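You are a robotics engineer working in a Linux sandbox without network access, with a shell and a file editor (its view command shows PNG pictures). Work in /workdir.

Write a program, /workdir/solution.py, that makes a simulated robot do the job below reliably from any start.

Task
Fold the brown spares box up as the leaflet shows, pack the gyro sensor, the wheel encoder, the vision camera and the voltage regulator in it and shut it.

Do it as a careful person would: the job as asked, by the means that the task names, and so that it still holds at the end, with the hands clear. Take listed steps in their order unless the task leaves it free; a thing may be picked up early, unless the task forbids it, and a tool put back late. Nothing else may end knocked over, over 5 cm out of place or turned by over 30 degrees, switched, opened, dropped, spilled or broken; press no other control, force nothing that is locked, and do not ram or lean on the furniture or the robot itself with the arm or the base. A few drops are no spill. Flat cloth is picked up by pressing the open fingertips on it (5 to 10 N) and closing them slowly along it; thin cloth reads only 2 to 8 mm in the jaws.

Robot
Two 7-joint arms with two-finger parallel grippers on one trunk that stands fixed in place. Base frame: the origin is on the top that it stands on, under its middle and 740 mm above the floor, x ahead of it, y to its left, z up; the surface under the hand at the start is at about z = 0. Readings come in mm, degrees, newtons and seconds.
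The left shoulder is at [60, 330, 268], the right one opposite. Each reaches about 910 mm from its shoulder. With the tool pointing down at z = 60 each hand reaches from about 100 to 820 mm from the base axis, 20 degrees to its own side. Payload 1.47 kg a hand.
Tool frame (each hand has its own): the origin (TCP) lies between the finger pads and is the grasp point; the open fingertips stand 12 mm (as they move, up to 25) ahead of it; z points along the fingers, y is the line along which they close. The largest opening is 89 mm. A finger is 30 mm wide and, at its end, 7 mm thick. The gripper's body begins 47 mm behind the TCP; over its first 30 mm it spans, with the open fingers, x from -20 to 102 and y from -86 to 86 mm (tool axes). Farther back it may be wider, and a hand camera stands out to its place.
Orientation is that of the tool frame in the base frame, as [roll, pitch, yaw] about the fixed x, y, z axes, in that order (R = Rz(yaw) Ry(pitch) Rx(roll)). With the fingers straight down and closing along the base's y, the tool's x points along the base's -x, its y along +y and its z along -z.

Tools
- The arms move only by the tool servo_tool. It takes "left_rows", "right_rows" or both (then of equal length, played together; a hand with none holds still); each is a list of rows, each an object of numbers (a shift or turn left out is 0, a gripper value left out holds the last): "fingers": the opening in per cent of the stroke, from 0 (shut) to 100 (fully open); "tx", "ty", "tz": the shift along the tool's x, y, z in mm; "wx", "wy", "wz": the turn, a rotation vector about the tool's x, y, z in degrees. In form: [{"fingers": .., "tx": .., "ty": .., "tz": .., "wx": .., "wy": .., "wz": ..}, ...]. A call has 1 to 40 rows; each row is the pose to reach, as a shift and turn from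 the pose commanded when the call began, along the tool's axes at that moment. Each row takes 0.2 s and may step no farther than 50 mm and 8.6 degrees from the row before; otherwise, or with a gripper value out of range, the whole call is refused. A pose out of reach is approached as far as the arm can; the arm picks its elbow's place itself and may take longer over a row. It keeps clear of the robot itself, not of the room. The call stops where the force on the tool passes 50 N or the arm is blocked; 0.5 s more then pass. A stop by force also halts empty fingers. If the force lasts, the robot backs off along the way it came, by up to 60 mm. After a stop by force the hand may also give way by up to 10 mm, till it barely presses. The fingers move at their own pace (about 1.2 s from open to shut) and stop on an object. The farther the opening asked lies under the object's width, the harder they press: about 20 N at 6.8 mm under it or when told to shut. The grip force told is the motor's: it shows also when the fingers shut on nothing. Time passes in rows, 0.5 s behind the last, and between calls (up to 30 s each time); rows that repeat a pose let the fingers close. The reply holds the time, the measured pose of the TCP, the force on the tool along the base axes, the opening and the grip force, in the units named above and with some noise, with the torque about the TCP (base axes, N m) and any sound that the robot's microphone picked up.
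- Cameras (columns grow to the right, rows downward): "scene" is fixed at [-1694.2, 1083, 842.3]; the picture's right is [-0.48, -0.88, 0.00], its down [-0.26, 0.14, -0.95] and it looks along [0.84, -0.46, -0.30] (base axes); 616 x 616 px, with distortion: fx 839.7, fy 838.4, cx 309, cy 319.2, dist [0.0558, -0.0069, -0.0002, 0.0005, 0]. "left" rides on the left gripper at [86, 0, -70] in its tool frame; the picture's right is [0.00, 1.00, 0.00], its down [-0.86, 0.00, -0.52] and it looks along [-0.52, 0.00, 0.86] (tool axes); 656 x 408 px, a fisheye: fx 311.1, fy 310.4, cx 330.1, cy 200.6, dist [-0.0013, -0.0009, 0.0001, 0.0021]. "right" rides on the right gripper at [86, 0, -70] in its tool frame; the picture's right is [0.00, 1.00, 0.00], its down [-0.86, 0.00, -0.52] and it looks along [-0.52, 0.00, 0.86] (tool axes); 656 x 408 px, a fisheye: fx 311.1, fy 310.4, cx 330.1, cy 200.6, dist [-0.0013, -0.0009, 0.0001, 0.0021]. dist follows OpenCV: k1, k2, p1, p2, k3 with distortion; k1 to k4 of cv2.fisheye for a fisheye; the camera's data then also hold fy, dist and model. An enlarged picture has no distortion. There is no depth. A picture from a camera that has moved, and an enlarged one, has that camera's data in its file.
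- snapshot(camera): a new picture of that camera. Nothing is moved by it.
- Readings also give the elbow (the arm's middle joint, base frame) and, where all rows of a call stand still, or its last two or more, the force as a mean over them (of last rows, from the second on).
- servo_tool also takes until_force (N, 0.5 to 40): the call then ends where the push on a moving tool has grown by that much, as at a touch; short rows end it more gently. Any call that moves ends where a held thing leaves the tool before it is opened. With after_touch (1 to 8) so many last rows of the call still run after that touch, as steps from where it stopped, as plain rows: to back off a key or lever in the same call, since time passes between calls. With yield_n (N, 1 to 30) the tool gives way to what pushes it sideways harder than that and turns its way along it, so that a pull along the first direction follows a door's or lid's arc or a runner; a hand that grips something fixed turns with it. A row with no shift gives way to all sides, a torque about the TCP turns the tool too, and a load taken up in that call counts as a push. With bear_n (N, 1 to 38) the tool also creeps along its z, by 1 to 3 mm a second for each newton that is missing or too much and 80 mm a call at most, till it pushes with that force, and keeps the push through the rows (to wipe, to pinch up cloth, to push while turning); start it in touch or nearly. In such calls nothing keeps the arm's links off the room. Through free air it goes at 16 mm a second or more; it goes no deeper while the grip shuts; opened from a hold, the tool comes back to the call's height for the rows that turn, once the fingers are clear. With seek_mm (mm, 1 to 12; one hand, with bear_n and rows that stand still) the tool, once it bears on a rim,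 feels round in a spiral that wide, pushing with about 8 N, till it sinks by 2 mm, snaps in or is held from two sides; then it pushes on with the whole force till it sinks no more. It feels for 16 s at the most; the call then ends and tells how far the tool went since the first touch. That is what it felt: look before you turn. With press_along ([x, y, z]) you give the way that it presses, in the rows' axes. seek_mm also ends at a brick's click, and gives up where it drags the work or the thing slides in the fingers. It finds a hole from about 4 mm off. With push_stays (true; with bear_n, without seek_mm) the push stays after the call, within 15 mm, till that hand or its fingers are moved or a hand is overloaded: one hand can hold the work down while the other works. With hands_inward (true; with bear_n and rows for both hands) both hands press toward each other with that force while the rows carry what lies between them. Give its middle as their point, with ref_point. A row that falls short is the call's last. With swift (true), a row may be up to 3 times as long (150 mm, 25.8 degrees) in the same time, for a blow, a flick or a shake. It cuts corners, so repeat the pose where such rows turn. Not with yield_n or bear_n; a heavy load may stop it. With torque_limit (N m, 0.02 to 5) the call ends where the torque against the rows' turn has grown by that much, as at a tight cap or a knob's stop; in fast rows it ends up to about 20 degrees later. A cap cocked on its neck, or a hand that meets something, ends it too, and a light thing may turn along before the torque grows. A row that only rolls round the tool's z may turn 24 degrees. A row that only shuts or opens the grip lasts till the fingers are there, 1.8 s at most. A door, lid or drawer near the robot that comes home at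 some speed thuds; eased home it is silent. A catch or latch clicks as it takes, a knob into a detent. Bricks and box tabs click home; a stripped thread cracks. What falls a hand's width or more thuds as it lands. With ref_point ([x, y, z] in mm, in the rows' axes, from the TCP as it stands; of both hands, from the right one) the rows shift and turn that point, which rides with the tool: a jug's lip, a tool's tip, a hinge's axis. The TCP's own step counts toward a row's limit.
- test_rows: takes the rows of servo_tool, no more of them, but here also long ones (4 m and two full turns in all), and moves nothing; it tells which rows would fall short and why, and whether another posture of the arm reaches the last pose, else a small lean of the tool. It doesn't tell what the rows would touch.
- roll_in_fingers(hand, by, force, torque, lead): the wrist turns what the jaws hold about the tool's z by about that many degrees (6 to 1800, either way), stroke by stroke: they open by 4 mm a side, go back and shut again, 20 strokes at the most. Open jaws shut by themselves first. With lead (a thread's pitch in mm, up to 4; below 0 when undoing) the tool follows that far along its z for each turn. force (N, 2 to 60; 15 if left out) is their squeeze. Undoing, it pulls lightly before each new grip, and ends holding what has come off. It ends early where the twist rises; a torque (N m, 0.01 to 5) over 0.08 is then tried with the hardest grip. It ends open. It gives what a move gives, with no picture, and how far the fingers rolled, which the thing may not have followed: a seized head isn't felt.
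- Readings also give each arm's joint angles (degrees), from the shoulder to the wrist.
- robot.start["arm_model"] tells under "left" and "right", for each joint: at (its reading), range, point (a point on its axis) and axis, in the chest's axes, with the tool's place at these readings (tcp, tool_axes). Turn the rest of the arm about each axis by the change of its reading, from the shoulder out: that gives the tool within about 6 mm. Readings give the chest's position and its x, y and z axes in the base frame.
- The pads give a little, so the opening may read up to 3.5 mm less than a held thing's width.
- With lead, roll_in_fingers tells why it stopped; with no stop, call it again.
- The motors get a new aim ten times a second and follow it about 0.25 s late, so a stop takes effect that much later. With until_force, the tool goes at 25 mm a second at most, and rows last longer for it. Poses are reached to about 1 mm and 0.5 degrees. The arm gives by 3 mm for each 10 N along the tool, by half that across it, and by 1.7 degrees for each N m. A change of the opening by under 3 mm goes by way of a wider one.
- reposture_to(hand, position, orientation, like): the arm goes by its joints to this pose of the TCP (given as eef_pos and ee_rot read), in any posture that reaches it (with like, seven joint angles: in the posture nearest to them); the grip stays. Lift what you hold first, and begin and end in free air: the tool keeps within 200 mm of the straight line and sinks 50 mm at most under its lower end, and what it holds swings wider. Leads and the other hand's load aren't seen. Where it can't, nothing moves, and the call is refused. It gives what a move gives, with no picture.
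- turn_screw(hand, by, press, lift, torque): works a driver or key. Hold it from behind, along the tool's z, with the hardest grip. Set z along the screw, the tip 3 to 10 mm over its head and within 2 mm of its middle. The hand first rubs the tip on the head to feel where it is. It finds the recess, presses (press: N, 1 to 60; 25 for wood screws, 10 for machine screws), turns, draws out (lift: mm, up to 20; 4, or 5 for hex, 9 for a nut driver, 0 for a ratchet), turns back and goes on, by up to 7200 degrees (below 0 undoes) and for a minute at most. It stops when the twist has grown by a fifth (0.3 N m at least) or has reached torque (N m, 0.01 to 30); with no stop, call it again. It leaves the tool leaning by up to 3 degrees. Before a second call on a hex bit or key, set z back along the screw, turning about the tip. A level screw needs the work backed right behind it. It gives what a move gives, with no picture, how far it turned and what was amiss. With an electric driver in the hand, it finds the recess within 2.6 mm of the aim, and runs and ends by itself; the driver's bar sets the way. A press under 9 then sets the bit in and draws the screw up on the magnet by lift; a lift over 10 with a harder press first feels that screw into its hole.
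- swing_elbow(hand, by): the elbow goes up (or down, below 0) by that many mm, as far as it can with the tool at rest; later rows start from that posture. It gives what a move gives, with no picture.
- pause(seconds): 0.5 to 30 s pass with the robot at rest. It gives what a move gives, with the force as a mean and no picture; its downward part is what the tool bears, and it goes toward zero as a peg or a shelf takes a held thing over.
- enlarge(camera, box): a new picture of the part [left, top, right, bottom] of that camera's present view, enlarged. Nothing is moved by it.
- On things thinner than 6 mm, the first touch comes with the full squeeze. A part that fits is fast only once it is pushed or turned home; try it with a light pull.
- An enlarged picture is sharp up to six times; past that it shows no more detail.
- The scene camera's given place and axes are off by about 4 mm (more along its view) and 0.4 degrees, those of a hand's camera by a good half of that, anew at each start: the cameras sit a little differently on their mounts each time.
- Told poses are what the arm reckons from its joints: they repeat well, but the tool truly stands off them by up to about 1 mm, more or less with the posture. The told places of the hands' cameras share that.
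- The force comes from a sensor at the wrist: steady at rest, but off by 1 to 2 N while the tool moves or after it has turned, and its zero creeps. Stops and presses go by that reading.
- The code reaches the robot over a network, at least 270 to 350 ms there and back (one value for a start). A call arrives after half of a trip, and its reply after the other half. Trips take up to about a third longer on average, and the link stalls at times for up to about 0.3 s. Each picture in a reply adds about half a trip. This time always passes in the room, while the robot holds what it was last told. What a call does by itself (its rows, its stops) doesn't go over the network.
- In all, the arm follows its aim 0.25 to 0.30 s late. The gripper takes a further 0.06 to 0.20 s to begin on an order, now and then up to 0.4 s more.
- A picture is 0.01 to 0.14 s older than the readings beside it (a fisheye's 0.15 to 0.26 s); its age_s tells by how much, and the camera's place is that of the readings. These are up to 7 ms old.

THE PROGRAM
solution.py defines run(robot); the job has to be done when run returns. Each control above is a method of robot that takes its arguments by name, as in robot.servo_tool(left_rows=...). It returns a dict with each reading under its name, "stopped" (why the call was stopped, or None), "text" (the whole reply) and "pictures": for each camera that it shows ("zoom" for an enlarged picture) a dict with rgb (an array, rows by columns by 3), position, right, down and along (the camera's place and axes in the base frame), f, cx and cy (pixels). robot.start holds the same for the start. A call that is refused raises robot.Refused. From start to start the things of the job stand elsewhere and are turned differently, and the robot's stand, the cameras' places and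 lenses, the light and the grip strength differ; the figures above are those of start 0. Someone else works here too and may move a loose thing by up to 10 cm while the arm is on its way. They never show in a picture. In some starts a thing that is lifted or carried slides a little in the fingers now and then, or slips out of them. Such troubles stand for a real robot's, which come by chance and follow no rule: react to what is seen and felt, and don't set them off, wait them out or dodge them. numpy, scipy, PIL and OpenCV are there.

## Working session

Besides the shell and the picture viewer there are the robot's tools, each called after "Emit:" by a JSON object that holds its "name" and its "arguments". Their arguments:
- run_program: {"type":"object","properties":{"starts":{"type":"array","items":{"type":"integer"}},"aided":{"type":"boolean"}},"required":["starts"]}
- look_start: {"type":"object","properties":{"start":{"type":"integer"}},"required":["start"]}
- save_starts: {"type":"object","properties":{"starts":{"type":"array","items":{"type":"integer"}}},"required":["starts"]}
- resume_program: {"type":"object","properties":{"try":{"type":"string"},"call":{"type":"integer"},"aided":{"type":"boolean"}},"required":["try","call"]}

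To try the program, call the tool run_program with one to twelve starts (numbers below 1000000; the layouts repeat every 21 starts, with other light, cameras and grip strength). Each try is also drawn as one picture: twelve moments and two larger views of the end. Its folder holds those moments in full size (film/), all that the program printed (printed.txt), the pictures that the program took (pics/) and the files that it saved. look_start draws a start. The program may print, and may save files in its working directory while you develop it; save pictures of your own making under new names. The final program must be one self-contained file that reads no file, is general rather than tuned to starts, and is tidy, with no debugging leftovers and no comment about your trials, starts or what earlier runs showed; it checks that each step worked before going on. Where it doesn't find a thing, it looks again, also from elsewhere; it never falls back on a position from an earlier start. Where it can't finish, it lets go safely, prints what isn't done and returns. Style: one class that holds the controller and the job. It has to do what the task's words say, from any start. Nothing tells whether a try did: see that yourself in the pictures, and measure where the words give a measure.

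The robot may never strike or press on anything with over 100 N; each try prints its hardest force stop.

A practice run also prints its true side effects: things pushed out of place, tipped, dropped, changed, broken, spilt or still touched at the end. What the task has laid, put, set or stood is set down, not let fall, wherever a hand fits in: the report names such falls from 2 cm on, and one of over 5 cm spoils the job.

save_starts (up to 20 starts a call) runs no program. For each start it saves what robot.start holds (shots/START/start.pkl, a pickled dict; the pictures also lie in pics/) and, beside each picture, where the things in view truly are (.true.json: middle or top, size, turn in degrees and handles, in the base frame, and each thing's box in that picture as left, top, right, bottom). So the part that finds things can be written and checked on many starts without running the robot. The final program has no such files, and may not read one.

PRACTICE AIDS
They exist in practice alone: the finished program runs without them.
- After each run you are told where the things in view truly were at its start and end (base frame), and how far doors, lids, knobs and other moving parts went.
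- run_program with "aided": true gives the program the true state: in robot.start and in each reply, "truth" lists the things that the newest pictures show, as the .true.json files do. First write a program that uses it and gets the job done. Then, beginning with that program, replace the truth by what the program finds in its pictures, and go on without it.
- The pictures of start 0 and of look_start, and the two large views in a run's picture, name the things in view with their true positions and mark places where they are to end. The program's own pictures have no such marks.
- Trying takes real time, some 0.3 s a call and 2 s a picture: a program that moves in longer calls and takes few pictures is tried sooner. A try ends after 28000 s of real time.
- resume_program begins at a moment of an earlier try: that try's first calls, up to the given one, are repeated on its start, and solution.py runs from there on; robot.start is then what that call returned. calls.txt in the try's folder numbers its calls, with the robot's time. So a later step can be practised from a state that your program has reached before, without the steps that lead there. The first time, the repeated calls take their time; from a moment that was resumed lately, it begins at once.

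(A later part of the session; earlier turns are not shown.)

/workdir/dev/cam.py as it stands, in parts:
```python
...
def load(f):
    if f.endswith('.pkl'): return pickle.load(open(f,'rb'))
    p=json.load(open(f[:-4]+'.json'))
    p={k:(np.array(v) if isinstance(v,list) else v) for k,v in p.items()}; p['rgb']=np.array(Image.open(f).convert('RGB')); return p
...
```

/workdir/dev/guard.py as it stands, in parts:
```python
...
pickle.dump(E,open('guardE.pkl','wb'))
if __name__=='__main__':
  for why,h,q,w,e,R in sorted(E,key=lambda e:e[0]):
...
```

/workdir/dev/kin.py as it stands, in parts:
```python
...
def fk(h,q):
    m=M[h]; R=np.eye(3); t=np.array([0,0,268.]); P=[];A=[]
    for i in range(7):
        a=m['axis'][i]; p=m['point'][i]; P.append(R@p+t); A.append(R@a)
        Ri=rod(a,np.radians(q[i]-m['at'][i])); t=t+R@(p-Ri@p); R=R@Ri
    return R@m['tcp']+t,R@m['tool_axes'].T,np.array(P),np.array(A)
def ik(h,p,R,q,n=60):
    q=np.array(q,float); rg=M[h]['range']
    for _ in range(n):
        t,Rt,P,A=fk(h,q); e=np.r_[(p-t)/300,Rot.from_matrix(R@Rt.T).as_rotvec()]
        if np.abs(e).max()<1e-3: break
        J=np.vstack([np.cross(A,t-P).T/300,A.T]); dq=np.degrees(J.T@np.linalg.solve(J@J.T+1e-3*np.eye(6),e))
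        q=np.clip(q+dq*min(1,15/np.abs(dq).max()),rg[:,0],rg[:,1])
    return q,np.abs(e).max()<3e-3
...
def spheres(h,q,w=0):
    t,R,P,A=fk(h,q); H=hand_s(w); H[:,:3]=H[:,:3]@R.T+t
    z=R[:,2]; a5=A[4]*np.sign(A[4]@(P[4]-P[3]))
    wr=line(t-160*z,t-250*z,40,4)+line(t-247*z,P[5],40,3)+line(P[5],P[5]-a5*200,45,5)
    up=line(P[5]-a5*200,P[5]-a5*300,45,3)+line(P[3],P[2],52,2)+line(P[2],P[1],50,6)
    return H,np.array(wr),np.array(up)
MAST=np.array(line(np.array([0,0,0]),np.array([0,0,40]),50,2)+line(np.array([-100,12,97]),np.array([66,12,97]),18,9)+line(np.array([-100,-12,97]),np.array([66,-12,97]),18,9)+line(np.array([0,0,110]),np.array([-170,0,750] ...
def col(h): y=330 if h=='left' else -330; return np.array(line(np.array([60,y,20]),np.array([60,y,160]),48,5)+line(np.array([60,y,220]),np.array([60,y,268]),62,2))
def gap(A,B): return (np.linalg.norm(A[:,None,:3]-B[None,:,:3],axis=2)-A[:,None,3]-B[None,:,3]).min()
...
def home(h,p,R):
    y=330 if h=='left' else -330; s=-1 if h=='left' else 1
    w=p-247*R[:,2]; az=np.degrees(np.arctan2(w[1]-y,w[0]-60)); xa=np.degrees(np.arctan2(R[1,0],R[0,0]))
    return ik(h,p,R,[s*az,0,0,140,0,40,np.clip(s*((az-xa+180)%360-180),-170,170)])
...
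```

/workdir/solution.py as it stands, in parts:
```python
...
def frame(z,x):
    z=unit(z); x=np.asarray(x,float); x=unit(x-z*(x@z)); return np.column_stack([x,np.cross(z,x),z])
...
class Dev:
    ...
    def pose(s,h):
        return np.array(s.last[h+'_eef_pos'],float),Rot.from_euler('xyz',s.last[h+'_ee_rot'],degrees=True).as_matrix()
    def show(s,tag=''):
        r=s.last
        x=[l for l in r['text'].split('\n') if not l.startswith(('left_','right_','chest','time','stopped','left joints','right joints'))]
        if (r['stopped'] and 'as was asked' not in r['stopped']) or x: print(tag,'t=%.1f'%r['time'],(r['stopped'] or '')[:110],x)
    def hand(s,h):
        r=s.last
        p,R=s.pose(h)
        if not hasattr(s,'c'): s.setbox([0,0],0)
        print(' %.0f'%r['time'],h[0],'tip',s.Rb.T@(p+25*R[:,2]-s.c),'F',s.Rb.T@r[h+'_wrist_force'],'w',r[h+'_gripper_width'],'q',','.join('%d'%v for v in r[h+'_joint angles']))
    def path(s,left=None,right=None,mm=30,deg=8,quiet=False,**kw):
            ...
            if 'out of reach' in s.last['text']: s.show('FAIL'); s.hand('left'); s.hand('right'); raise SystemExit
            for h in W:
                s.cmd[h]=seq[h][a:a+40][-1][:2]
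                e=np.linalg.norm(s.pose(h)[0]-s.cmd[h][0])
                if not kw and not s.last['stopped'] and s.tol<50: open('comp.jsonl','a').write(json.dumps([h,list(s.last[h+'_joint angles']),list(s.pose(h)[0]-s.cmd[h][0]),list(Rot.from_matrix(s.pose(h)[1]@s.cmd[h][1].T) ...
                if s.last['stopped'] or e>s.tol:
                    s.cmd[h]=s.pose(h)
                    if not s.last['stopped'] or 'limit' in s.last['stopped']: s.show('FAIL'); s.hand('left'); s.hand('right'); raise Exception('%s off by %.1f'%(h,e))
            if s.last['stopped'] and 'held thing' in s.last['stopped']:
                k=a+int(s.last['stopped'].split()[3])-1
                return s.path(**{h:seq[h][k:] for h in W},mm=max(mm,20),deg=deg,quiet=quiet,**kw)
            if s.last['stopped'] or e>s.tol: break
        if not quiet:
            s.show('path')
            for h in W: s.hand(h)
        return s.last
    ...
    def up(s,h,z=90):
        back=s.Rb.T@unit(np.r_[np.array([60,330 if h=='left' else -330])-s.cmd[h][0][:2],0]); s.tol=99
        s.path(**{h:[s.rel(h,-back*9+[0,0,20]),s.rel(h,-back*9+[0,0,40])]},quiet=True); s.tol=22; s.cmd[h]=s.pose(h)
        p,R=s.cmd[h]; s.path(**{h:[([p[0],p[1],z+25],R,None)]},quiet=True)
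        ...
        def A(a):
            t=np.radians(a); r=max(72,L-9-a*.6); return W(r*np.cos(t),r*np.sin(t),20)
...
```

Emit:
{"name": "run_program", "arguments": {"starts": [8], "aided": true}}

```text
start 8: the program ran to its end; ended at 88 s after 243 calls; force stops 0; side effects: none; picture: runs/053_start8/film.png
truly, at the start (base frame, mm): brown spares box middle [173.0, -165.0, 2.0], turned 2.0 degrees; gyro sensor middle [203.0, -462.0, 17.0], turned 80.0 degrees; brown spares box inside top [173.0, -163.0, 3.0], turned 2.0 degrees; wheel encoder middle [131.0, -492.0, 17.0], turned 87.0 degrees; vision camera middle [59.0, -462.0, 18.0], turned 94.0 degrees; voltage regulator middle [-13.0, -498.0, 17.0], turned 101.0 degrees; brown spares box right back ear middle [284.0, -56.0, 2.0], turned to 0.0 degrees (shut 90.0, open 0.0); brown spares box right side middle [288.0, -160.0, 2.0], turned to 0.0 degrees (shut 90.0, open 0.0); brown spares box right lid wing middle [270.0, 47.0, 2.0], turned to 0.0 degrees (shut 90.0, open 0.0); brown spares box right front ear middle [292.0, -268.0, 2.0], turned to -0.0 degrees (shut 90.0, open 0.0); spares board middle [95.0, -480.0, 5.0], turned 90.0 degrees; brown spares box back wall middle [169.0, -59.0, 2.0], turned to -0.0 degrees (shut 90.0, open 0.0); brown spares box lid middle [165.0, 40.0, 2.0], turned to 0.0 degrees (shut 90.0, open 0.0); brown spares box front wall middle [177.0, -270.0, 2.0], turned to -0.0 degrees (shut 90.0, open 0.0)
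truly, at the end (base frame, mm): brown spares box middle [173.0, -165.0, 2.0], turned 2.0 degrees; gyro sensor middle [203.0, -462.0, 17.0], turned 80.0 degrees; brown spares box inside top [173.0, -163.0, 3.0], turned 2.0 degrees; wheel encoder middle [131.0, -492.0, 17.0], turned 87.0 degrees; vision camera middle [59.0, -462.0, 18.0], turned 94.0 degrees; voltage regulator middle [-13.0, -498.0, 17.0], turned 101.0 degrees; brown spares box right lid wing middle [270.0, 47.0, 2.0], turned to 0.0 degrees (shut 90.0, open 0.0); brown spares box lid flap middle [162.0, 136.0, 2.0], turned to 0.0 degrees (shut 90.0, open 0.0); brown spares box lid middle [165.0, 40.0, 2.0], turned to 0.0 degrees (shut 90.0, open 0.0); brown spares box inner wall middle [179.0, -323.0, 2.0], turned to 0.0 degrees (shut 90.0, open 0.0); spares board middle [95.0, -480.0, 5.0], turned 90.0 degrees; brown spares box right front ear middle [292.0, -268.0, 2.0], turned to -0.0 degrees (shut 90.0, open 0.0); brown spares box wall top middle [178.0, -297.0, 2.0], turned to -0.0 degrees (shut 90.0, open 0.0); brown spares box right back ear middle [284.0, -56.0, 2.0], turned to 0.0 degrees (shut 90.0, open 0.0); brown spares box front wall middle [177.0, -270.0, 2.0], turned to -0.0 degrees (shut 90.0, open 0.0); brown spares box back wall middle [169.0, -59.0, 2.0], turned to -0.0 degrees (shut 90.0, open 0.0)
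truly, parts that move: brown spares box right back ear turns from 90 (shut) to 0 (open) degrees: 0 at the start, 0 to 0 on the way, 0 at the end; brown spares box right side turns from 90 (shut) to 0 (open) degrees: 0 at the start, 0 to 0 on the way, 0 at the end; brown spares box right lid wing turns from 90 (shut) to 0 (open) degrees: 0 at the start, 0 to 0 on the way, 0 at the end; brown spares box right front ear turns from 90 (shut) to 0 (open) degrees: -0 at the start, -0 to -0 on the way, -0 at the end; brown spares box back wall turns from 90 (shut) to 0 (open) degrees: -0 at the start, -0 to -0 on the way, -0 at the end; brown spares box lid turns from 90 (shut) to 0 (open) degrees: 0 at the start, 0 to 0 on the way, 0 at the end; brown spares box front wall turns from 90 (shut) to 0 (open) degrees: -0 at the start, -0 to -0 on the way, -0 at the end; brown spares box wall top turns from 90 (shut) to 0 (open) degrees: -0 at the start, -0 to -0 on the way, -0 at the end
, 'pivot': [79.0, 37.0, 2.0], 'now': 0.0, 'shut_open': [90.0, 0.0]}, {'name': 'brown spares box right front ear', 'centre': [292.0, -268.0, 2.0], 'handles': [[289.0, -291.0, 2.0]], 'moves': 'turns', 'axis': [-1.0, -0.04, 0.0], 'pivot': [292.0, -239.0, 2.0], 'now': -0.0, 'shut_open': [90.0, 0.0]}, {'name': 'brown spares box right side', 'centre': [288.0, -160.0, 2.0], 'moves': 'turns', 'axis': [0.04, -1.0, 0.0], 'pivot': [265.0, -161.0, 2.0], 'now': 0.0, 'shut_open': [90.0, 0.0]}, {'name': 'brown spares box front wall', 'centre': [177.0, -270.0, 2.0], 'moves': 'turns', 'axis': [-1.0, -0.04, 0.0], 'pivot': [176.0, -246.0, 2.0], 'now': -0.0, 'shut_open': [90.0, 0.0]}, {'name': 'brown spares box wall top', 'centre': [178.0, -297.0, 2.0], 'moves': 'turns', 'axis': [-1.0, -0.04, 0.0], 'pivot': [178.0,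 -293.0, 2.0], 'now': -0.0, 'shut_open': [90.0, 0.0]}], 'pictures': {}}
   [ 0 -1] 3:body17 1:body7 1:body14 1:body24 1:body37 1:body55
   [1 0] 3:body17 ok ok ok ok ok
   [-1  0] ok ok ok ok ok ok
   [0 1] 2:body32 3:body10 ok 1:body28 1:body45 1:body60
(69, 192)
   [ 0 -1] 2:der)7 ok ok ok ok ok
   [1 0] 2:body47 2:body31 3:body17 3:body11 ok ok
   [-1  0] 2:body49 2:body21 3:body19 3:body11 ok ok
   [0 1] 1:body10 2:body15 ok ok ok ok
(141, 162)
   [ 0 -1] ok ok ok ok ok ok
   [1 0] ok ok ok ok ok ok
   [-1  0] ok ok ok ok ok ok
   [0 1] 3:der)41 ok ok ok ok ok
(213, 198)
   [ 0 -1] ok ok ok ok ok ok
   [1 0] ok ok ok ok ok ok
   [-1  0] ok ok ok ok ok ok
   [0 1] ok ok ok ok ok ok
(47, 162)
   [ 0 -1] 3:der)20 ok ok 3:body4 3:body30 1:body24
   [1 0] 3:der)20 3:body12 ok ok ok ok
   [-1  0] 3:der)20 ok ok ok ok ok
   [0 1] 2:body32 ok ok ok ok 1:body22
(119, 192)
   [ 0 -1] 3:der)51 ok ok ok ok ok
   [1 0] 3:der)51 3:body10 ok ok ok ok
   [-1  0] 3:der)51 ok ok ok ok ok
   [0 1] 2:body49 3:der)18 ok ok ok ok
 57 r tip [ 300.3 -480.4  175. ] F [ 0.2 -3.5  2. ] w 88.7 q -31,-36,-1,153,0,62,0
(203, -462)
   [ 0 -1] ok ok ok ok ok ok
   [1 0] ok ok ok ok ok ok
   [-1  0] ok ok ok ok ok ok
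   [0 1] ok ok ok ok ok ok
(131, -492)
   [ 0 -1] ok ok ok ok ok ok
   [1 0] ok ok ok ok ok ok
   [-1  0] ok ok ok ok ok ok
   [0 1] ok ok ok ok ok ok
(59, -462)
   [ 0 -1] 2:der)12 ok ok ok ok ok
   [1 0] 2:body57 2:body52 2:body5 3:body25 3:body24 3:body14
   [-1  0] 2:body57 2:body52 2:body7 3:body25 3:body24 3:body14
   [0 1] 1:body27 2:body20 ok ok ok ok
(-13, -498)
   [ 0 -1] ok ok ok ok ok ok
   [1 0] ok ok ok ok ok ok
   [-1  0] ok ok ok ok ok ok
   [0 1] ok ok ok ok ok ok
```

```bash
cd /workdir
cat > dev/prog.py <<'EOF'
"""Fold the brown spares box, pack the four parts in it and shut it."""
import re

import cv2
import numpy as np
from scipy.ndimage import map_coordinates
from scipy.optimize import least_squares
from scipy.spatial.transform import Rotation
from scipy.special import cosdg as cos, sindg as sin


class BoxPacker:
    """The controller and the job.

    Lengths are in mm and angles in degrees. The box frame has its origin on the table under the middle of the
    base, u across the box away from the robot, v toward the lid and z up. A waypoint is (position of the TCP,
    rotation of the tool, opening); None keeps what was.
    """

    SHOULDERS = {'left': np.array([60., 330.]), 'right': np.array([60., -330.])}
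    WAIT = [(None, None, None)] * 3

    # Creases of the blank and sizes of its panels.
    SIDE_U, WALL_V, EAR_V, WING_U = 91.5, 81.5, 78.4, 86.5
    SIDE, WALL, STRIP, LID, HALF_CARD = 46.5, 47.0, 99.2, 153.0, 1.5

    # Where the box is worked on, so that the hands clear the mast and the arms' columns:
    # (x, y) with the lid toward -y. With the lid toward +y they are mirrored.
    FAR_SIDE_PLACE = (143, -160)
    NEAR_SIDE_PLACE = (213, -172)
    BACK_EARS_PLACE = (212, -22)
    FRONT_PLACE = (205, -115)
    LID_PLACE = (203, 4)

    def __init__(self, robot):
        self.robot = robot
        self.reply = robot.start
        self.aim = {hand: self.pose(hand) for hand in self.SHOULDERS}
        self.box = np.zeros(3)
        self.lid_side = -1
        self.front, self.back = 'left', 'right'

    # ------------------------------------------------------------------ geometry

    @staticmethod
    def unit(vector):
        return np.asarray(vector, float) / np.linalg.norm(vector)

    @staticmethod
    def heading(vector):
        return np.degrees(np.arctan2(vector[1], vector[0]))

    @staticmethod
    def wrap(angle):
        return (angle + 180) % 360 - 180

    def tool_axes(self, along, camera):
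        """The rotation of a tool that points `along` with its camera toward `camera`."""
        z = self.unit(along)
        x = self.unit(camera - z * np.dot(camera, z))
        return np.column_stack([x, np.cross(z, x), z])

    def box_axes(self, box=None):
        yaw = (self.box if box is None else box)[2]
        return np.array([[cos(yaw), -sin(yaw), 0], [sin(yaw), cos(yaw), 0], [0, 0, 1]]) * [1, self.lid_side, 1]

    def to_base(self, points, box=None):
        x, y, _ = self.box if box is None else box
        return np.asarray(points, float) @ self.box_axes(box).T + [x, y, 0]

    def to_box(self, points):
        return (np.asarray(points, float) - [*self.box[:2], 0]) @ self.box_axes()

    @staticmethod
    def reach(opening):
        """How far the fingertips stand ahead of the TCP."""
        return np.sqrt(55 ** 2 - (opening / 2 - 9) ** 2) - 29.26

    def pad_offset(self, rotation, opening, side):
        """From the TCP to the end of the pad of the finger on that side (u, v)."""
        across = rotation[:, 1] * np.sign(rotation[:, 1] @ self.box_axes() @ [*side, 0])
        return rotation[:, 2] * self.reach(opening) + across * opening / 2

    def at(self, point, camera, opening=0, lean=(0, 0), pad=None):
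        """The waypoint that puts the fingertips, or the pad on the side `pad`, at a point of the box frame.

        `camera` is the heading of the hand's camera; the hand's body leans toward +u and +v by `lean`.
        """
        axes = self.box_axes()
        rotation = self.tool_axes(-axes @ [*np.tan(np.radians(lean)), 1], axes @ [cos(camera), sin(camera), 0])
        offset = 25 * rotation[:, 2] if pad is None else self.pad_offset(rotation, opening, pad)
        return self.to_base(point) - offset, rotation, opening

    def on_lid(self, wall, crease, along, outside=0):
        """(v, z) of a point of the lid, with the back wall and the lid's crease at these angles."""
        slope = wall + crease
        return (self.WALL_V + self.WALL * cos(wall) + along * cos(slope) + outside * sin(slope),
                self.HALF_CARD + self.WALL * sin(wall) + along * sin(slope) - outside * cos(slope))

    def away(self, hand):
        """The heading along the box that turns a hand's camera away from its own shoulder."""
        return 90 if hand == self.front else -90

    # ------------------------------------------------------------------ readings and moves

    def pose(self, hand):
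        turn = Rotation.from_euler('xyz', self.reply[hand + '_ee_rot'], degrees=True)
        return np.array(self.reply[hand + '_eef_pos'], float), turn.as_matrix()

    def width(self, hand):
        return self.reply[hand + '_gripper_width']

    def force(self, hand):
        """The force on a tool, in the box's axes."""
        return np.array(self.reply[hand + '_wrist_force']) @ self.box_axes()

    def pad_place(self, hand, side):
        position, rotation = self.pose(hand)
        return self.to_box(position + self.pad_offset(rotation, self.width(hand), side))

    @staticmethod
    def require(fact, complaint):
        if not fact:
            raise RuntimeError(complaint)

    def split(self, paths, mm, deg):
        """Cut the hands' paths into equally many steps of at most `mm` and `deg`."""
        steps = {hand: [] for hand in paths}
        now = {hand: self.aim[hand] for hand in paths}
        for index in range(max(map(len, paths.values()))):
            legs, count = {}, 1
            for hand, path in paths.items():
                position, rotation, opening = (path[index:] + self.WAIT)[0]
                start, turned = now[hand]
                now[hand] = (start if position is None else position, turned if rotation is None else rotation)
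                shift, turn = now[hand][0] - start, Rotation.from_matrix(turned.T @ now[hand][1]).as_rotvec()
                legs[hand] = start, turned, shift, turn, opening
                count = max(count, np.linalg.norm(shift) / mm, np.degrees(np.linalg.norm(turn)) / deg)
            for share in np.linspace(0, 1, int(np.ceil(count)) + 1)[1:]:
                for hand, (start, turned, shift, turn, opening) in legs.items():
                    rotation = turned @ Rotation.from_rotvec(turn * share).as_matrix()
                    steps[hand].append((start + shift * share, rotation, opening))
        return steps

    def rows(self, hand, waypoints):
        """Waypoints as rows of servo_tool, from the pose last commanded."""
        start, turned = self.aim[hand]
        rows = []
        for position, rotation, opening in waypoints:
            turn = Rotation.from_matrix(turned.T @ rotation).as_rotvec(degrees=True)
            row = dict(zip(('tx', 'ty', 'tz', 'wx', 'wy', 'wz'), map(float, [*(position - start) @ turned, *turn])))
            if opening is not None:
                row['fingers'] = float(np.clip(opening / 0.89, 0, 100))
            rows.append(row)
        return rows

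    def move_both(self, paths, mm=30, deg=8, **options):
        """Play the hands' paths together. Returns whether the touch asked for by until_force came."""
        steps = self.split(paths, mm, deg)
        while any(steps.values()):
            rows = {hand + '_rows': self.rows(hand, path[:40]) for hand, path in steps.items()}
            self.reply = self.robot.servo_tool(**rows, **options)
            stop = self.reply['stopped'] or ''
            short = re.search(r'.*out of reach.*', self.reply['text'])
            for hand, path in steps.items():
                self.aim[hand] = self.pose(hand) if stop or short else path[:40][-1][:2]
            self.require(not short, short and short[0])
            if 'held thing' in stop:
                done = int(re.search(r'row (\d+)', stop)[1]) - 1
                steps = self.split({hand: path[done:] for hand, path in steps.items()}, max(mm, 20), 8)
            elif stop:
                self.require('as was asked' in stop, stop)
                return True
            else:
                steps = {hand: path[40:] for hand, path in steps.items()}
        return False

    def move(self, hand, path, mm=30, deg=8, **options):
        return self.move_both({hand: path}, mm, deg, **options)

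    def shifted(self, hand, shift, opening=None):
        """The waypoint that lies `shift` (box axes) from the pose last commanded."""
        position, rotation = self.aim[hand]
        return position + self.box_axes() @ shift, rotation, opening

    def rise(self, hand, height, opening=None):
        """Straight up till the fingertips are at that height."""
        position, rotation = self.aim[hand]
        self.move(hand, [self.shifted(hand, [0, 0, max(0, height - position[2] - 25 * rotation[2, 2])], opening)])

    def wrist_angles(self, hand, waypoint):
        """The heading of the wrist from the shoulder, and of the camera from that heading."""
        position, rotation = waypoint[:2]
        outward = self.heading((position - 247 * rotation[:, 2])[:2] - self.SHOULDERS[hand])
        return outward, self.wrap(self.heading(rotation[:, 0]) - outward)

    def route(self, hand, waypoints):
        """Fill in a path so that the wrist never rolls through its stop, where the camera faces the shoulder."""
        path, last = [], self.aim[hand]
        for waypoint in waypoints:
            (outward0, roll0), (outward1, roll1) = self.wrist_angles(hand, last), self.wrist_angles(hand, waypoint)
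            swing = self.wrap(outward1 - outward0) + roll1 - roll0
            swung = Rotation.from_euler('z', swing, degrees=True).as_matrix() @ last[1]
            rest = Rotation.from_matrix(swung.T @ waypoint[1]).as_rotvec()
            for share in np.linspace(0, 1, 2 + int(abs(swing) / 60))[1:]:
                rotation = (Rotation.from_euler('z', swing * share, degrees=True).as_matrix() @ last[1]
                            @ Rotation.from_rotvec(rest * share).as_matrix())
                path.append((last[0] + (waypoint[0] - last[0]) * share, rotation, waypoint[2]))
            last = waypoint
        return path

    def travel(self, hand, *waypoints):
        """Go through free air."""
        self.move(hand, self.route(hand, waypoints) + self.WAIT[:1], mm=40)

    def reposture(self, hand, waypoint):
        """Go through free air by the joints, into the plain posture with the elbow up."""
        outward, roll = self.wrist_angles(hand, waypoint)
        sense = -1 if hand == 'left' else 1
        self.reply = self.robot.reposture_to(
            hand=hand, position=waypoint[0].tolist(),
            orientation=Rotation.from_matrix(waypoint[1]).as_euler('xyz', degrees=True).tolist(),
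            like=[float(sense * outward), -20, 0, 140, 0, 60, float(-sense * roll)])
        self.aim[hand] = self.pose(hand)

    def parking(self, hand):
        """A waypoint high up on the hand's own side, out of the other arm's way."""
        return np.array([300, self.SHOULDERS[hand][1] * 0.8, 300]), self.tool_axes([0, 0, -1], [1, 0, 0]), None

    def park(self, hand):
        self.rise(hand, 130)
        self.travel(hand, self.parking(hand))
        self.reposture(hand, self.parking(hand))

    # ------------------------------------------------------------------ holding and moving the box

    def press(self, hand, spot, camera, push, lean=(0, 0), opening=0):
        """Hold the card down with the fingertips at `spot` (u, v), without dragging it."""
        self.move(hand, [self.at((*spot, z), camera, opening, lean) for z in (60, 7)])
        inward = self.unit([*(self.SHOULDERS[hand] - self.aim[hand][0][:2]), 0]) @ self.box_axes()
        depth = inward * push / 5 + [0, 0, -4 - push / 3]
        self.move(hand, [self.shifted(hand, [0, 0, -4]), self.shifted(hand, depth)] + self.WAIT[:2], mm=4)
        for _ in range(3):
            surplus = self.force(hand) - [0, 0, push]
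            if np.abs(surplus).max() < 3:
                break
            self.move(hand, [self.shifted(hand, np.clip(surplus * [0.4, 0.4, 0.3], -4, 4))] + self.WAIT[:2])
        self.require(self.force(hand)[2] > push / 2, 'the holding hand does not bear on the card')

    def pinch(self, hand, spot, camera, thickness=3, height=20):
        """Grip an upright wall from above at `spot` (u, v)."""
        over = [self.at((*spot, z), camera, opening) for z, opening in ((62, 32), (height, 32), (height, 0))]
        self.move(hand, over[:1] * 2 + over[1:] + self.WAIT, mm=15)
        self.require(abs(self.width(hand) - thickness) < 2.2, 'the wall is not between the fingers')

    def let_go(self, hand, height=75):
        self.move(hand, [(None, None, 26)] + self.WAIT[:2])
        self.rise(hand, height)

    def slide_box(self, hand, place):
        """Slide the box, by the wall that the hand grips, to a working place."""
        position, rotation = self.aim[hand]
        grip, turned = self.to_box(position), self.box_axes().T @ rotation
        self.box = np.array([place[0], -self.lid_side * place[1], 0.0])
        self.move(hand, [(self.to_base(grip), self.box_axes() @ turned, 0)] + self.WAIT[:1], mm=12, deg=2)

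    def carry_by_far_side(self, place):
        hand, spot = self.back, (self.SIDE_U, -10)
        self.travel(hand, self.at((*spot, 85), -90, 32))
        self.locate(hand)
        self.pinch(hand, spot, -90)
        self.slide_box(hand, place)
        self.let_go(hand, 85)

    def drag_blank(self):
        """Draw the flat blank to the first working place under the fingertips."""
        hand = 'left'
        goal = np.array(self.FAR_SIDE_PLACE) * [1, -self.lid_side]
        for _ in range(10):
            way = goal - self.box[:2]
            if abs(way[0]) < 6 and abs(way[1]) < 12 and abs(self.box[2]) < 6:
                return
            way *= min(1, 170 / np.linalg.norm(way))
            middle = [200 - min(way[0], 0), -way[1] / 2, 0]
            spot = np.clip(self.to_box(middle)[:2], [0, -45], [112, 45])
            self.travel(hand, self.at((*spot, 110), 0, 50))
            if self.locate(hand) > 15:
                continue
            self.press(hand, spot, 0, 8, opening=50)
            position, rotation = self.aim[hand]
            grip, turned = self.to_box(position), self.box_axes().T @ rotation
            self.box = np.array([*(self.box[:2] + way), 0])
            self.move(hand, [(self.to_base(grip), self.box_axes() @ turned, None)] + self.WAIT, mm=10, deg=2)
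            self.rise(hand, 140)
            self.locate(hand)
        raise RuntimeError('the blank does not follow the fingers')

    # ------------------------------------------------------------------ the tray

    def lift_edge(self, hand, hinge, out, length, camera, angle, radius):
        """Catch the edge of a flat panel on a pad and bend it up, so that it stays off the table.

        Returns by how much the edge lay farther out than reckoned.
        """
        out = np.array(out)

        def pad(r, z):
            return self.at((*(hinge + out * r), z), camera, 40, out * 6, out)

        for _ in range(3):
            self.move(hand, [pad(length + 6, 40)] + [pad(length + r, z) for r, z in (
                (6, 8), (6, 2), (6, -5), (6, -5), (1, -5), (-3, -5), (-8, -6), (-13, -7), (-13, -7))])
            edge = (self.pad_place(hand, out)[:2] - hinge) @ out
            arc = [pad(edge - 12 + radius * (cos(a) - 1), radius * sin(a)) for a in range(0, angle + 1, 6)]
            self.move(hand, arc + self.WAIT[:2])
            if self.force(hand)[:2] @ out > 3:
                return edge + 0.5 - length
        raise RuntimeError('the edge slips off the finger')

    def fold_side(self, side):
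        """Fold the far (+1) or near (-1) side up; card springs back, so it is bent nearly flat inward."""
        hand, holder = (self.back, self.front) if side > 0 else (self.front, self.back)
        out, camera, length = np.array([side, 0]), self.away(hand), self.SIDE
        hinge = np.array([side * self.SIDE_U, -20 if side > 0 else -45])
        spot = (-side * 52, -45 if side > 0 else -30)

        def pad(r, z, opening, lean=9):
            return self.at((*(hinge + out * r), z), camera, opening, out * lean, out)

        def bent(angle, r=length - 8):
            return pad(r * cos(angle) + 1.5 * sin(angle), 1.5 + r * sin(angle) - 1.5 * cos(angle), 16,
                       np.interp(angle, [80, 140], [9, 15]))

        hovers = {hand: pad(length + 6, 70, 40, 6), holder: self.at((*spot, 70), self.away(holder), 0, -out * 11)}
        self.travel(self.back, hovers[self.back])
        self.travel(self.front, self.at((-70, -50, 120), 90), hovers[self.front])
        self.locate(holder)
        self.press(holder, spot, self.away(holder), 28, -out * 11)
        self.locate(hand)
        hinge = hinge + out * self.lift_edge(hand, hinge, out, length, camera, 24, length)
        under = [pad(length + r, z, 30) for r, z in ((5, 22), (5, 2), (5, 2), (-3, 2), (-8, 2), (-8, 2))]
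        arc = [pad(length * cos(a) - 8 + a / 20, length * sin(a) - 4 - a / 16, 30 if a < 60 else 16)
               for a in range(14, 81, 6)]
        self.move(hand, under + arc, mm=8)
        for stroke in range(3):
            self.move(hand, [bent(a) for a in (95, 110, 125, 140, 150)] + self.WAIT, mm=14)
            self.require(self.force(hand)[2] > 1.5, 'the side is not under the finger')
            self.move(hand, [bent(a) for a in (140, 125, 110, 90, 70)], mm=14)
        self.rise(hand, 75)
        self.rise(holder, 75)

    def fold_ear(self, hand, side, end):
        """Swing the front (-1) or back (+1) ear of a side inward, pushing low down with the outer pad."""
        camera, out, radius = self.away(hand), (side, 0), 41 if end > 0 else 47
        hinge = np.array([side * self.SIDE_U, end * self.EAR_V])
        finger = np.array([(side * thick, half * wide) for wide, thick in ((15, 0), (15, 6), (8, 11))
                           for half in (1, -1)])

        def astride(v, z, opening=30):
            return self.at((hinge[0], end * v, z), camera, opening)

        def turned(angle):
            along = np.array([-side * sin(angle), end * cos(angle)])
            normal = np.array([side * cos(angle), end * sin(angle)])
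            weights = np.exp(-finger @ normal / 1.5)
            corner = weights @ finger / weights.sum()
            centre = np.interp(angle, [0, 90], [22, radius]) - min(corner @ along, 0) * (angle > 90)
            point = hinge + centre * along + (1.5 - corner @ normal) * normal
            return self.at((*point, 7), camera, 22, pad=out)

        self.travel(hand, astride(40, 75))
        self.locate(hand)
        self.pinch(hand, (hinge[0], end * 40), camera)
        self.move(hand, [astride(40, 20), astride(40, 20), astride(45, 7), astride(92, 7)]
                  + [turned(a) for a in np.linspace(10, 157, 12)] + self.WAIT, mm=12)
        self.move(hand, [turned(a) for a in np.linspace(157, 70, 6)], mm=20)
        self.rise(hand, 75)

    def fold_front_ears(self):
        self.travel(self.back, self.at((self.SIDE_U, 0, 75), -90, 32))
        self.pinch(self.back, (self.SIDE_U, 0), -90)
        self.fold_ear(self.front, -1, -1)
        self.travel(self.front, self.at((-55, -10, 75), 90, 0, (-11, 0)))
        self.press(self.front, (-55, -10), 90, 12, (-11, 0))
        self.let_go(self.back)
        self.fold_ear(self.back, 1, -1)
        self.rise(self.front, 100)

    def front_pad(self, r, z, opening, lean, side=-1):
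        """The front hand's outer (-1) or inner (+1) pad, r in front of the front wall's crease."""
        return self.at((0, -self.WALL_V - r, z), 0, opening, (0, -lean), (0, side))

    def front_arc(self, start, end):
        """The outer pad's way that swings the front strip up."""
        angles = np.arange(start, end + 1, 6)
        return [self.front_pad(r * cos(a), r * sin(a), 30, 20)
                for a, r in zip(angles, np.maximum(72, self.STRIP - 9 - 0.6 * angles))]

    def hold_for_front(self, spot):
        self.travel(self.front, self.at((-20, -100, 110), 45), self.front_pad(self.STRIP + 6, 90, 40, 6))
        self.travel(self.back, self.at((*spot, 75), 0))
        self.locate(self.back)
        self.press(self.back, spot, 0, 28)
        self.locate(self.front)

    def ease_front_strip(self):
        """Bend the front strip off the table, so that it passes over what lies in front of the box."""
        self.hold_for_front((25, 0))
        self.lift_edge(self.front, np.array([0, -self.WALL_V]), (0, -1), self.STRIP, 0, 48, 58)
        under = [self.front_pad(self.STRIP + r, z, 30, 20) for r, z in ((7, 44), (7, 2), (7, 2), (-3, 2), (-9, 2))]
        self.move(self.front, under + self.front_arc(0, 66) + self.front_arc(24, 60)[::-1]
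                  + [self.front_pad(110, 40, 30, 20), self.front_pad(130, 90, 30, 0)], mm=12)
        self.rise(self.back, 85)

    def fold_back_ears(self):
        self.park(self.front)
        self.carry_by_far_side(self.BACK_EARS_PLACE)
        for side in (1, -1):
            spot, lean = (-side * 42, -52), (0, -10)
            self.travel(self.back, self.at((side * self.SIDE_U, 90, 85), -90, 30))
            self.travel(self.front, self.at((*spot, 85), 90, 0, lean))
            self.press(self.front, spot, 90, 12, lean)
            self.fold_ear(self.back, side, 1)
            self.rise(self.front, 85)
            self.travel(self.front, self.at((0, -130, 130), 90))

    def fold_front(self):
        """Raise the front wall, roll the inner wall over the ears and click its tabs into the base."""
        hand = self.front

        def inner(*places):
            return [self.front_pad(r, z, opening, lean, 1) for r, z, opening, lean in places]

        def upright(*places):
            return [self.at((0, v, z), 0, opening) for v, z, opening in places]

        self.park(hand)
        self.carry_by_far_side(self.FRONT_PLACE)
        self.hold_for_front((25, 55))
        self.move(hand, [self.front_pad(135, 70, 30, 10), self.front_pad(125, 15, 30, 20)], mm=20)
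        self.move(hand, self.front_arc(12, 102), mm=10)
        self.move(hand, [self.front_pad(30, 75, 50, 20), self.front_pad(70, 70, 50, 15),
                         self.front_pad(75, 110, 50, 10)]
                  + inner((90, 110, 0, 10), (90, 110, 0, 10), (90, 64, 0, 10)), mm=20)
        self.move(hand, inner(*[(r, z, 0, 10) for r, z in (
            (58, 64), (43, 69), (19, 75), (-9, 74), (-22, 68), (-31, 59))]), mm=10)
        self.move(hand, inner(*[(-31, 59, opening, 9) for opening in range(5, 51, 5)]))
        self.move(hand, inner((-38, 47, 50, 10), (-37, 40, 44, 10), (-36, 35, 38, 10), (-33, 29, 34.5, 10)), mm=4)
        self.move(hand, inner((-29, 23, 30.5, 8), (-25.5, 20, 27, 6), (-22, 17.5, 23.5, 4), (-22, 8, 23.5, 0))
                  + self.WAIT, mm=6)
        for v, opening in ((-73.5, 13), (-75.5, 8), (-77.5, 3)):
            self.move(hand, upright((v, 12, opening)) + self.WAIT)
        self.require(7.5 < self.width(hand) < 12, 'the inner wall did not come home')
        self.move(hand, upright((-78, 14, 30)) + self.WAIT + upright((-78, 70, 30), (-75, 70, 0)) + self.WAIT)
        self.move(hand, upright((-75, 54, 0), (-75, 43, 0)) + self.WAIT, mm=3)
        self.rise(hand, 70)
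        self.rise(self.back, 85)

    # ------------------------------------------------------------------ the lid

    def hold_front_wall(self):
        self.travel(self.front, self.at((0, -78, 85), 0, 32))
        self.locate(self.front)
        self.pinch(self.front, (0, -78), 0, 9.7)

    def raise_lid(self):
        """Tip the tray to get a finger under the lid, swing the lid up and draw the back wall up by it."""
        hand, u = self.back, 50

        def pad(v, z, lean=0, opening=40):
            return self.at((u, v, z), 0, opening, (0, lean), (0, 1))

        def tray(tilt):
            return self.at((0, -83 + 5 * cos(tilt) - 20 * sin(tilt), 5 * sin(tilt) + 20 * cos(tilt)), 0, 0, (0, -tilt))

        def grip(wall, crease, opening=0, along=120):
            return self.at((u, *self.on_lid(wall, crease, along)), 0, opening, (0, 90 - wall - crease))

        self.park(hand)
        self.hold_front_wall()
        self.slide_box(self.front, self.LID_PLACE)
        self.travel(hand, pad(335, 80, 35))
        self.move(self.front, [tray(7)])
        self.move(hand, [pad(335, 2, 35), pad(305, 2, 35)] + self.WAIT, mm=10)
        self.move(self.front, [tray(0)])
        arc = [pad(*self.on_lid(0, a, 174 - a / 20, 1.5), np.interp(a, [20, 75], [35, 0])) for a in range(5, 86, 5)]
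        self.move(hand, arc + [pad(120, 178), pad(126, 178, 0, 12)] + self.WAIT + [pad(126, 160, 0, 12)], mm=20)
        self.move(hand, [grip(20, 70, 12, 140), grip(5, 85, 12, 130), grip(2, 88, 12)] + self.WAIT
                  + [grip(2, 88)] + self.WAIT, mm=8)
        self.require(1.5 < self.width(hand) < 6, 'the lid is not between the fingers')
        self.move(hand, [grip(4, 100)] + self.WAIT + [grip(4 + 96 * k, 100 - 98 * k) for k in np.linspace(0, 1, 14)]
                  + self.WAIT, mm=8)
        self.move(hand, [grip(100 - 64 * k, 2 + 52 * k) for k in np.linspace(0, 1, 8)] + [grip(36, 54, 14)]
                  + self.WAIT + [grip(38, 52, 14, 124), grip(38, 52, 14, 170), grip(38, 52, 40, 212)], mm=12)

    def fold_wing(self, side):
        """Grip a wing of the upright lid from above and roll it round its crease, far past square."""
        hand = self.back
        v, z = self.on_lid(39, 51, 119)

        def grip(angle, opening=0, above=0):
            point = (side * (self.WING_U + 37 * cos(angle)), v - 37 * sin(angle), z + above)
            return self.at(point, -90 + side * (90 - angle), opening)

        self.slide_box(self.front, (self.LID_PLACE[0] - 10 - 13 * side, self.LID_PLACE[1]))
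        self.travel(hand, grip(0, 70, 92))
        self.locate(hand)
        self.move(hand, [grip(0, 70, 90), grip(0, 70, 5), grip(0, 14, 5)] + self.WAIT + [grip(0, 14), grip(0)]
                  + self.WAIT)
        self.require(1.5 < self.width(hand) < 6, 'the wing is not between the fingers')
        for start, end in ((0, 70), (70, 70), (70, 95)):
            self.move(hand, [grip(a) for a in np.arange(157, start, -7.9)[::-1]] + self.WAIT
                      + [grip(a) for a in np.linspace(157, end, 12)])
        self.require(self.width(hand) > 1.5, 'the wing slipped out of the fingers')
        self.move(hand, [grip(95, 35)] + self.WAIT + [grip(90, 35), grip(90, 35, 92)])

    def fold_lid_flap(self):
        """Grip the flap and carry the lid back while the hand tips forward, which bends the flap's crease."""
        hand = self.back

        def grip(slope, tilt, opening=0, along=16):
            v, z = self.on_lid(40, slope - 40, self.LID)
            return self.at((40, v - along * sin(tilt), z + along * cos(tilt)), 0, opening, (0, -tilt))

        self.travel(hand, grip(85, -20, 80, 65))
        self.move(hand, [grip(85, -20, 80), grip(88, -20)] + self.WAIT * 2)
        self.require(1.5 < self.width(hand) < 6, 'the flap is not between the fingers')
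        self.move(hand, [grip(88 - 73 * k, 75 * k - 20) for k in np.linspace(0, 1, 14)] + self.WAIT)
        for _ in range(2):
            self.move(hand, [grip(15 + 20 * k, 55 - 50 * k) for k in np.r_[0:1:8j, 1:0:8j]] + self.WAIT)
        self.require(self.width(hand) > 1.5, 'the flap slipped out of the fingers')
        self.move(hand, [grip(15 + 20 * k, 55 - 30 * k) for k in np.linspace(0, 1, 8)] + [grip(35, 25, 50)]
                  + self.WAIT + [grip(35, 25, 50, 70)])
        self.let_go(self.front)

    def shut_lid(self):
        """Bring the lid over from behind so that the wings run inside, tuck the flap in and press it home."""
        hand, u = self.back, 62

        def behind(v, z, opening=0, pad=None):
            return self.at((u, v, z), 0, opening, (0, 35), pad)

        def fork(wall, crease, along):
            clear = 1.5 + 5 * max(0, sin(145 - wall - crease))
            return behind(*self.on_lid(wall, crease, along, clear), 44, (0, -1))

        def before(v, z):
            return self.at((u, v - 4.5, z - 4), 0, 0, (0, -42))

        self.hold_front_wall()
        self.slide_box(self.front, self.LID_PLACE)
        self.travel(hand, behind(285, 170))
        self.move(hand, [behind(285, 75), behind(260, 75)])
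        self.move(hand, [behind(127 + 135 * cos(a), 12 + 135 * sin(a)) for a in np.linspace(28, 88, 11)], mm=15)
        push = [behind(112, 8), behind(100, 20), behind(92, 32), behind(87, 36)]
        self.move(hand, [behind(138, 100), behind(138, 8)] + push + self.WAIT + push[::-1], mm=8)
        self.let_go(self.front, 80)
        self.move(self.front, [before(-95, 90), before(-95, 44), before(-83, 44)])
        self.move(hand, [behind(135, 12), behind(140, 38), fork(50, 30, 12)] + self.WAIT + [fork(50, 38, 12)], mm=6)
        self.move(hand, [fork(60, 38, 12), fork(75, 40, 13), fork(88, 42, 15), fork(91, 48, 18), fork(91, 55, 22)]
                  + self.WAIT, mm=3)
        self.require(np.linalg.norm(self.force(hand)) < 6, 'a wing does not go in')
        self.move(hand, [fork(90, 62, 29), fork(90, 70, 36)] + self.WAIT, mm=4)
        self.require(np.linalg.norm(self.force(hand)) < 6, 'a wing does not go in')
        self.move(self.front, [before(-92, 44), before(-92, 84), before(-78, 83), before(-59, 80)] + self.WAIT, mm=8)
        self.move_both({hand: [fork(90, 75, 35), fork(90, 81, 34.5)] + self.WAIT,
                        self.front: [before(-61, 70), before(-64, 62)]}, mm=3)
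        self.move(self.front, [before(-90, 66)])
        self.move(hand, [fork(90, 91, 34)] + self.WAIT, mm=2)
        self.move(hand, [self.shifted(hand, [0, 10, 40])])
        self.move(self.front, [before(-90, 140)])
        self.park(self.front)
        self.travel(hand, self.at((0, -50, 110), 0))
        self.move(hand, [self.at((0, -50, 49.5), 0)], until_force=10)
        self.rise(hand, 150)

    # ------------------------------------------------------------------ the job

    def survey(self):
        for hand in ('right', 'left'):
            self.reposture(hand, self.parking(hand))
        self.locate('right')

    def steps(self):
        return [
            ('find the blank', self.survey),
            ('draw the blank into reach', self.drag_blank),
            ('fold the far side up', lambda: self.fold_side(1)),
            ('move the box', lambda: self.carry_by_far_side(self.NEAR_SIDE_PLACE)),
            ('fold the near side up', lambda: self.fold_side(-1)),
            ('fold the front ears in', self.fold_front_ears),
            ('ease the front strip', self.ease_front_strip),
            ('fold the back ears in', self.fold_back_ears),
            ('fold and lock the front wall', self.fold_front),
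            ('raise the back wall', self.raise_lid),
            ('fold the far wing', lambda: self.fold_wing(1)),
            ('fold the near wing', lambda: self.fold_wing(-1)),
            ('fold the flap', self.fold_lid_flap),
            ('shut the lid', self.shut_lid)]

    def work(self):
        for name, step in self.steps():
            step()


def run(robot):
    BoxPacker(robot).work()
EOF
cat > dev/mock.py <<'EOF'
import sys, json, glob, pickle, inspect
import numpy as np
from scipy.spatial.transform import Rotation as Rot
import kin
from kin import fk, ik, follow, spheres, gap, MAST, col
import prog
def truth(s):
    T={}
    for f in glob.glob(f'/workdir/shots/{s}/pics/*.true.json'):
        for t in json.load(open(f))['things']: T[t['name']]=t
    return T
LEAF=[(s,truth(s)['leaflet']) for s in range(21) if 'leaflet' in truth(s)]
def leaf(S):
    best=(999,0)
    for s,t in LEAF:
        a=np.radians(t['yaw']); w=np.array([np.cos(a),np.sin(a),0]); n=np.array([-np.sin(a),np.cos(a),0]); n*=np.sign(n[0])
        o=np.array([*t['centre'][:2],0])-96.5*n; e=n*np.sin(.44)+np.array([0,0,np.cos(.44)])
        d=S[:,:3]-o; c=np.clip(d@w,-210,210)[:,None]*w+np.clip(d@e,0,293)[:,None]*e
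        best=min(best,((np.linalg.norm(d-c,axis=1)-S[:,3]).min(),s))
    return best
class Robot:
    class Refused(Exception): pass
    def __init__(s,n):
        r=pickle.load(open(f'/workdir/shots/{n}/start.pkl','rb')); s.q={h:np.array(r[h+'_joint angles']) for h in('left','right')}; s.w={h:89 for h in s.q}
        s.cmd={h:fk(h,s.q[h])[:2] for h in s.q}; s.t=0; s.start=s.reply(); s.log={}; s.leaf='leaflet' in truth(n)
    def reply(s):
        r=dict(stopped=None,text='',time=s.t)
        for h in s.q:
            r[h+'_eef_pos']=s.cmd[h][0]; r[h+'_ee_rot']=Rot.from_matrix(s.cmd[h][1]).as_euler('xyz',degrees=True); r[h+'_gripper_width']=s.w[h]; r[h+'_wrist_force']=np.zeros(3); r[h+'_joint angles']=s.q[h]
        return r
    def note(s,k,v,h,extra=''):
        if v<s.log.get(k,(1e9,))[0]:
            ln=[f.lineno for f in inspect.stack(0) if f.filename.endswith('prog.py') and f.function not in('move','move_both','travel','<lambda>')]
            p,R=s.cmd[h]; s.log[k]=(v,'%s@%s L%s%s'%(h[0],np.round(p+25*R[:,2]).astype(int).tolist(),'/'.join(map(str,ln)),extra))
    def check(s,hs):
        S={h:spheres(h,s.q[h],s.w[h]) for h in s.q}; A={h:np.vstack(S[h]) for h in S}
        G=np.array([[gap(a,b) for b in S['right']] for a in S['left']]); i=np.unravel_index(G.argmin(),G.shape)
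        s.note('arms',G.min()-10,hs[0],' '+'HWU'[i[0]]+'HWU'[i[1]])
        for h in hs:
            o='left' if h=='right' else 'right'; q=s.q[h]
            s.note('mast',gap(A[h],MAST)-15,h); s.note('own',gap(np.vstack(S[h][:2]),col(h))-35,h); s.note('oth',gap(A[h],col(o))-30,h)
            p,R=s.cmd[h]; s.note('axis',min(np.hypot(*((p-R[:,2]*k)[:2]-[60,y])) for k in(60,150,247) for y in(330,-330))-185,h)
            s.note('q4',(177-q[3])*4,h); s.note('q7',170-abs(q[6]),h)
            if s.leaf and A[h][:,0].max()>230: g,n=leaf(A[h]); s.note('leaf',g,h,' s%d'%n)
    def servo_tool(s,left_rows=None,right_rows=None,**kw):
        W={h:r for h,r in(('left',left_rows),('right',right_rows)) if r}; c0=dict(s.cmd); n=len(next(iter(W.values()))); assert n<=40
        for i in range(n):
            for h in W:
                r=W[h][i]; p0,R0=c0[h]; p=p0+R0@[r['tx'],r['ty'],r['tz']]; R=R0@Rot.from_rotvec([r['wx'],r['wy'],r['wz']],degrees=True).as_matrix()
                assert np.linalg.norm(p-s.cmd[h][0])<=50 and np.degrees(Rot.from_matrix(R@s.cmd[h][1].T).magnitude())<=8.6
                s.cmd[h]=(p,R); s.w[h]=r.get('fingers',s.w[h]/.89)*.89
                q=s.q[h].copy(); q[0]+=q[2]*.1; q[2]*=.9
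                s.q[h],ok=ik(h,p,R,q)
                if not ok: s.note('IK',-1,h)
            s.check(list(W))
        s.t+=n*.2+.85; return s.reply()
    def test_rows(s,**kw): return s.reply()
    def reposture_to(s,hand,position,orientation,like):
        R=Rot.from_euler('xyz',orientation,degrees=True).as_matrix(); s.cmd[hand]=(np.array(position),R); s.q[hand],ok=ik(hand,np.array(position),R,like); s.check([hand]); s.t+=2; return s.reply()
class Job(prog.BoxPacker):
    seen=False
    def require(s,*a): pass
    def force(s,h):
        f=inspect.stack(0)[1].frame
        return np.array([0,0,f.f_locals['push']]) if f.f_code.co_name=='press' else np.r_[np.array(f.f_locals.get('out',[0,0]))*9,0]
    def pad_place(s,h,side): return super().pad_place(h,side)+np.r_[np.array(side)*12.5,0]
    def locate(s,*a,**k): return 0
    def survey(s):
        for hand in ('right','left'): s.reposture(hand,s.parking(hand))
        t=truth(N)['brown spares box']; s.lid_side=1 if abs(t['yaw'])<90 else -1; s.box=np.array([*t['centre'][:2],(t['yaw']+90)%180-90])
        if s.lid_side>0: s.front,s.back='right','left'
if __name__=='__main__':
    N=int(sys.argv[1]); r=Robot(N); j=Job(r); only=sys.argv[2:]
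    for name,step in j.steps():
        if name.startswith('pack'): continue
        r.log={}; step()
        if not only or any(o in name for o in only):
            print('%s t=%d'%(name,r.t))
            for k,(v,t) in r.log.items():
                if v<12: print('    %s %d %s'%(k,v,t))
EOF
cd dev; time python mock.py 16
```

```text
find the blank t=4
draw the blank into reach t=15
fold the far side up t=52
    arms -52 l@[206, -113, 137] L336 HW
    mast -3 l@[91, -109, -6] L242/338
move the box t=62
    leaf 7 r@[304, -162, 20] L257/273 s1
fold the near side up t=95
    oth 11 l@[89, -127, 72] L336
fold the front ears in t=136
    arms -5 r@[243, -77, 8] L374/386 WW
    mast 5 l@[137, -65, 8] L374/382
    oth 1 l@[158, -160, 100] L189/387
    axis -10 l@[158, -162, 75] L383
    leaf -1 r@[304, -80, 7] L374/386 s1
ease the front strip t=163
    arms -58 l@[203, -39, 101] L400/408 HH
    own 5 r@[234, -176, -6] L242/403/408
    axis 6 l@[163, -145, 102] L400/408
    q4 1 r@[234, -176, -6] L242/403/408
fold the back ears in t=230
    arms 8 r@[170, -79, 8] L376/423 HH
    mast -2 r@[121, -65, 14] L374/423
    own -11 r@[141, -130, 8] L374/423
    q4 -11 r@[141, -130, 8] L374/423
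    leaf -1 r@[303, -67, 7] L374/423 s1
fold and lock the front wall t=295
    arms -27 l@[185, -15, 110] L400/439 HH
    own 0 r@[226, -174, -6] L242/403/439
    q4 -1 r@[226, -174, -6] L242/403/439
    leaf 1 r@[303, -12, 20] L253/271/438 s1
raise the back wall t=335
    arms 5 r@[253, -44, 165] L491 WH
    own 3 r@[253, -265, 83] L487
    axis 8 r@[253, -281, 26] L487
    q4 0 r@[253, -265, 83] L487
fold the far wing t=365
fold the near wing t=396
fold the flap t=422
shut the lid t=484
    own -13 l@[265, 104, 86] L558
    q4 -13 l@[265, 104, 86] L558
    leaf -2 r@[265, -108, 8] L556 s1
real	0m4.851s
user	0m4.680s
sys	0m0.144s
```

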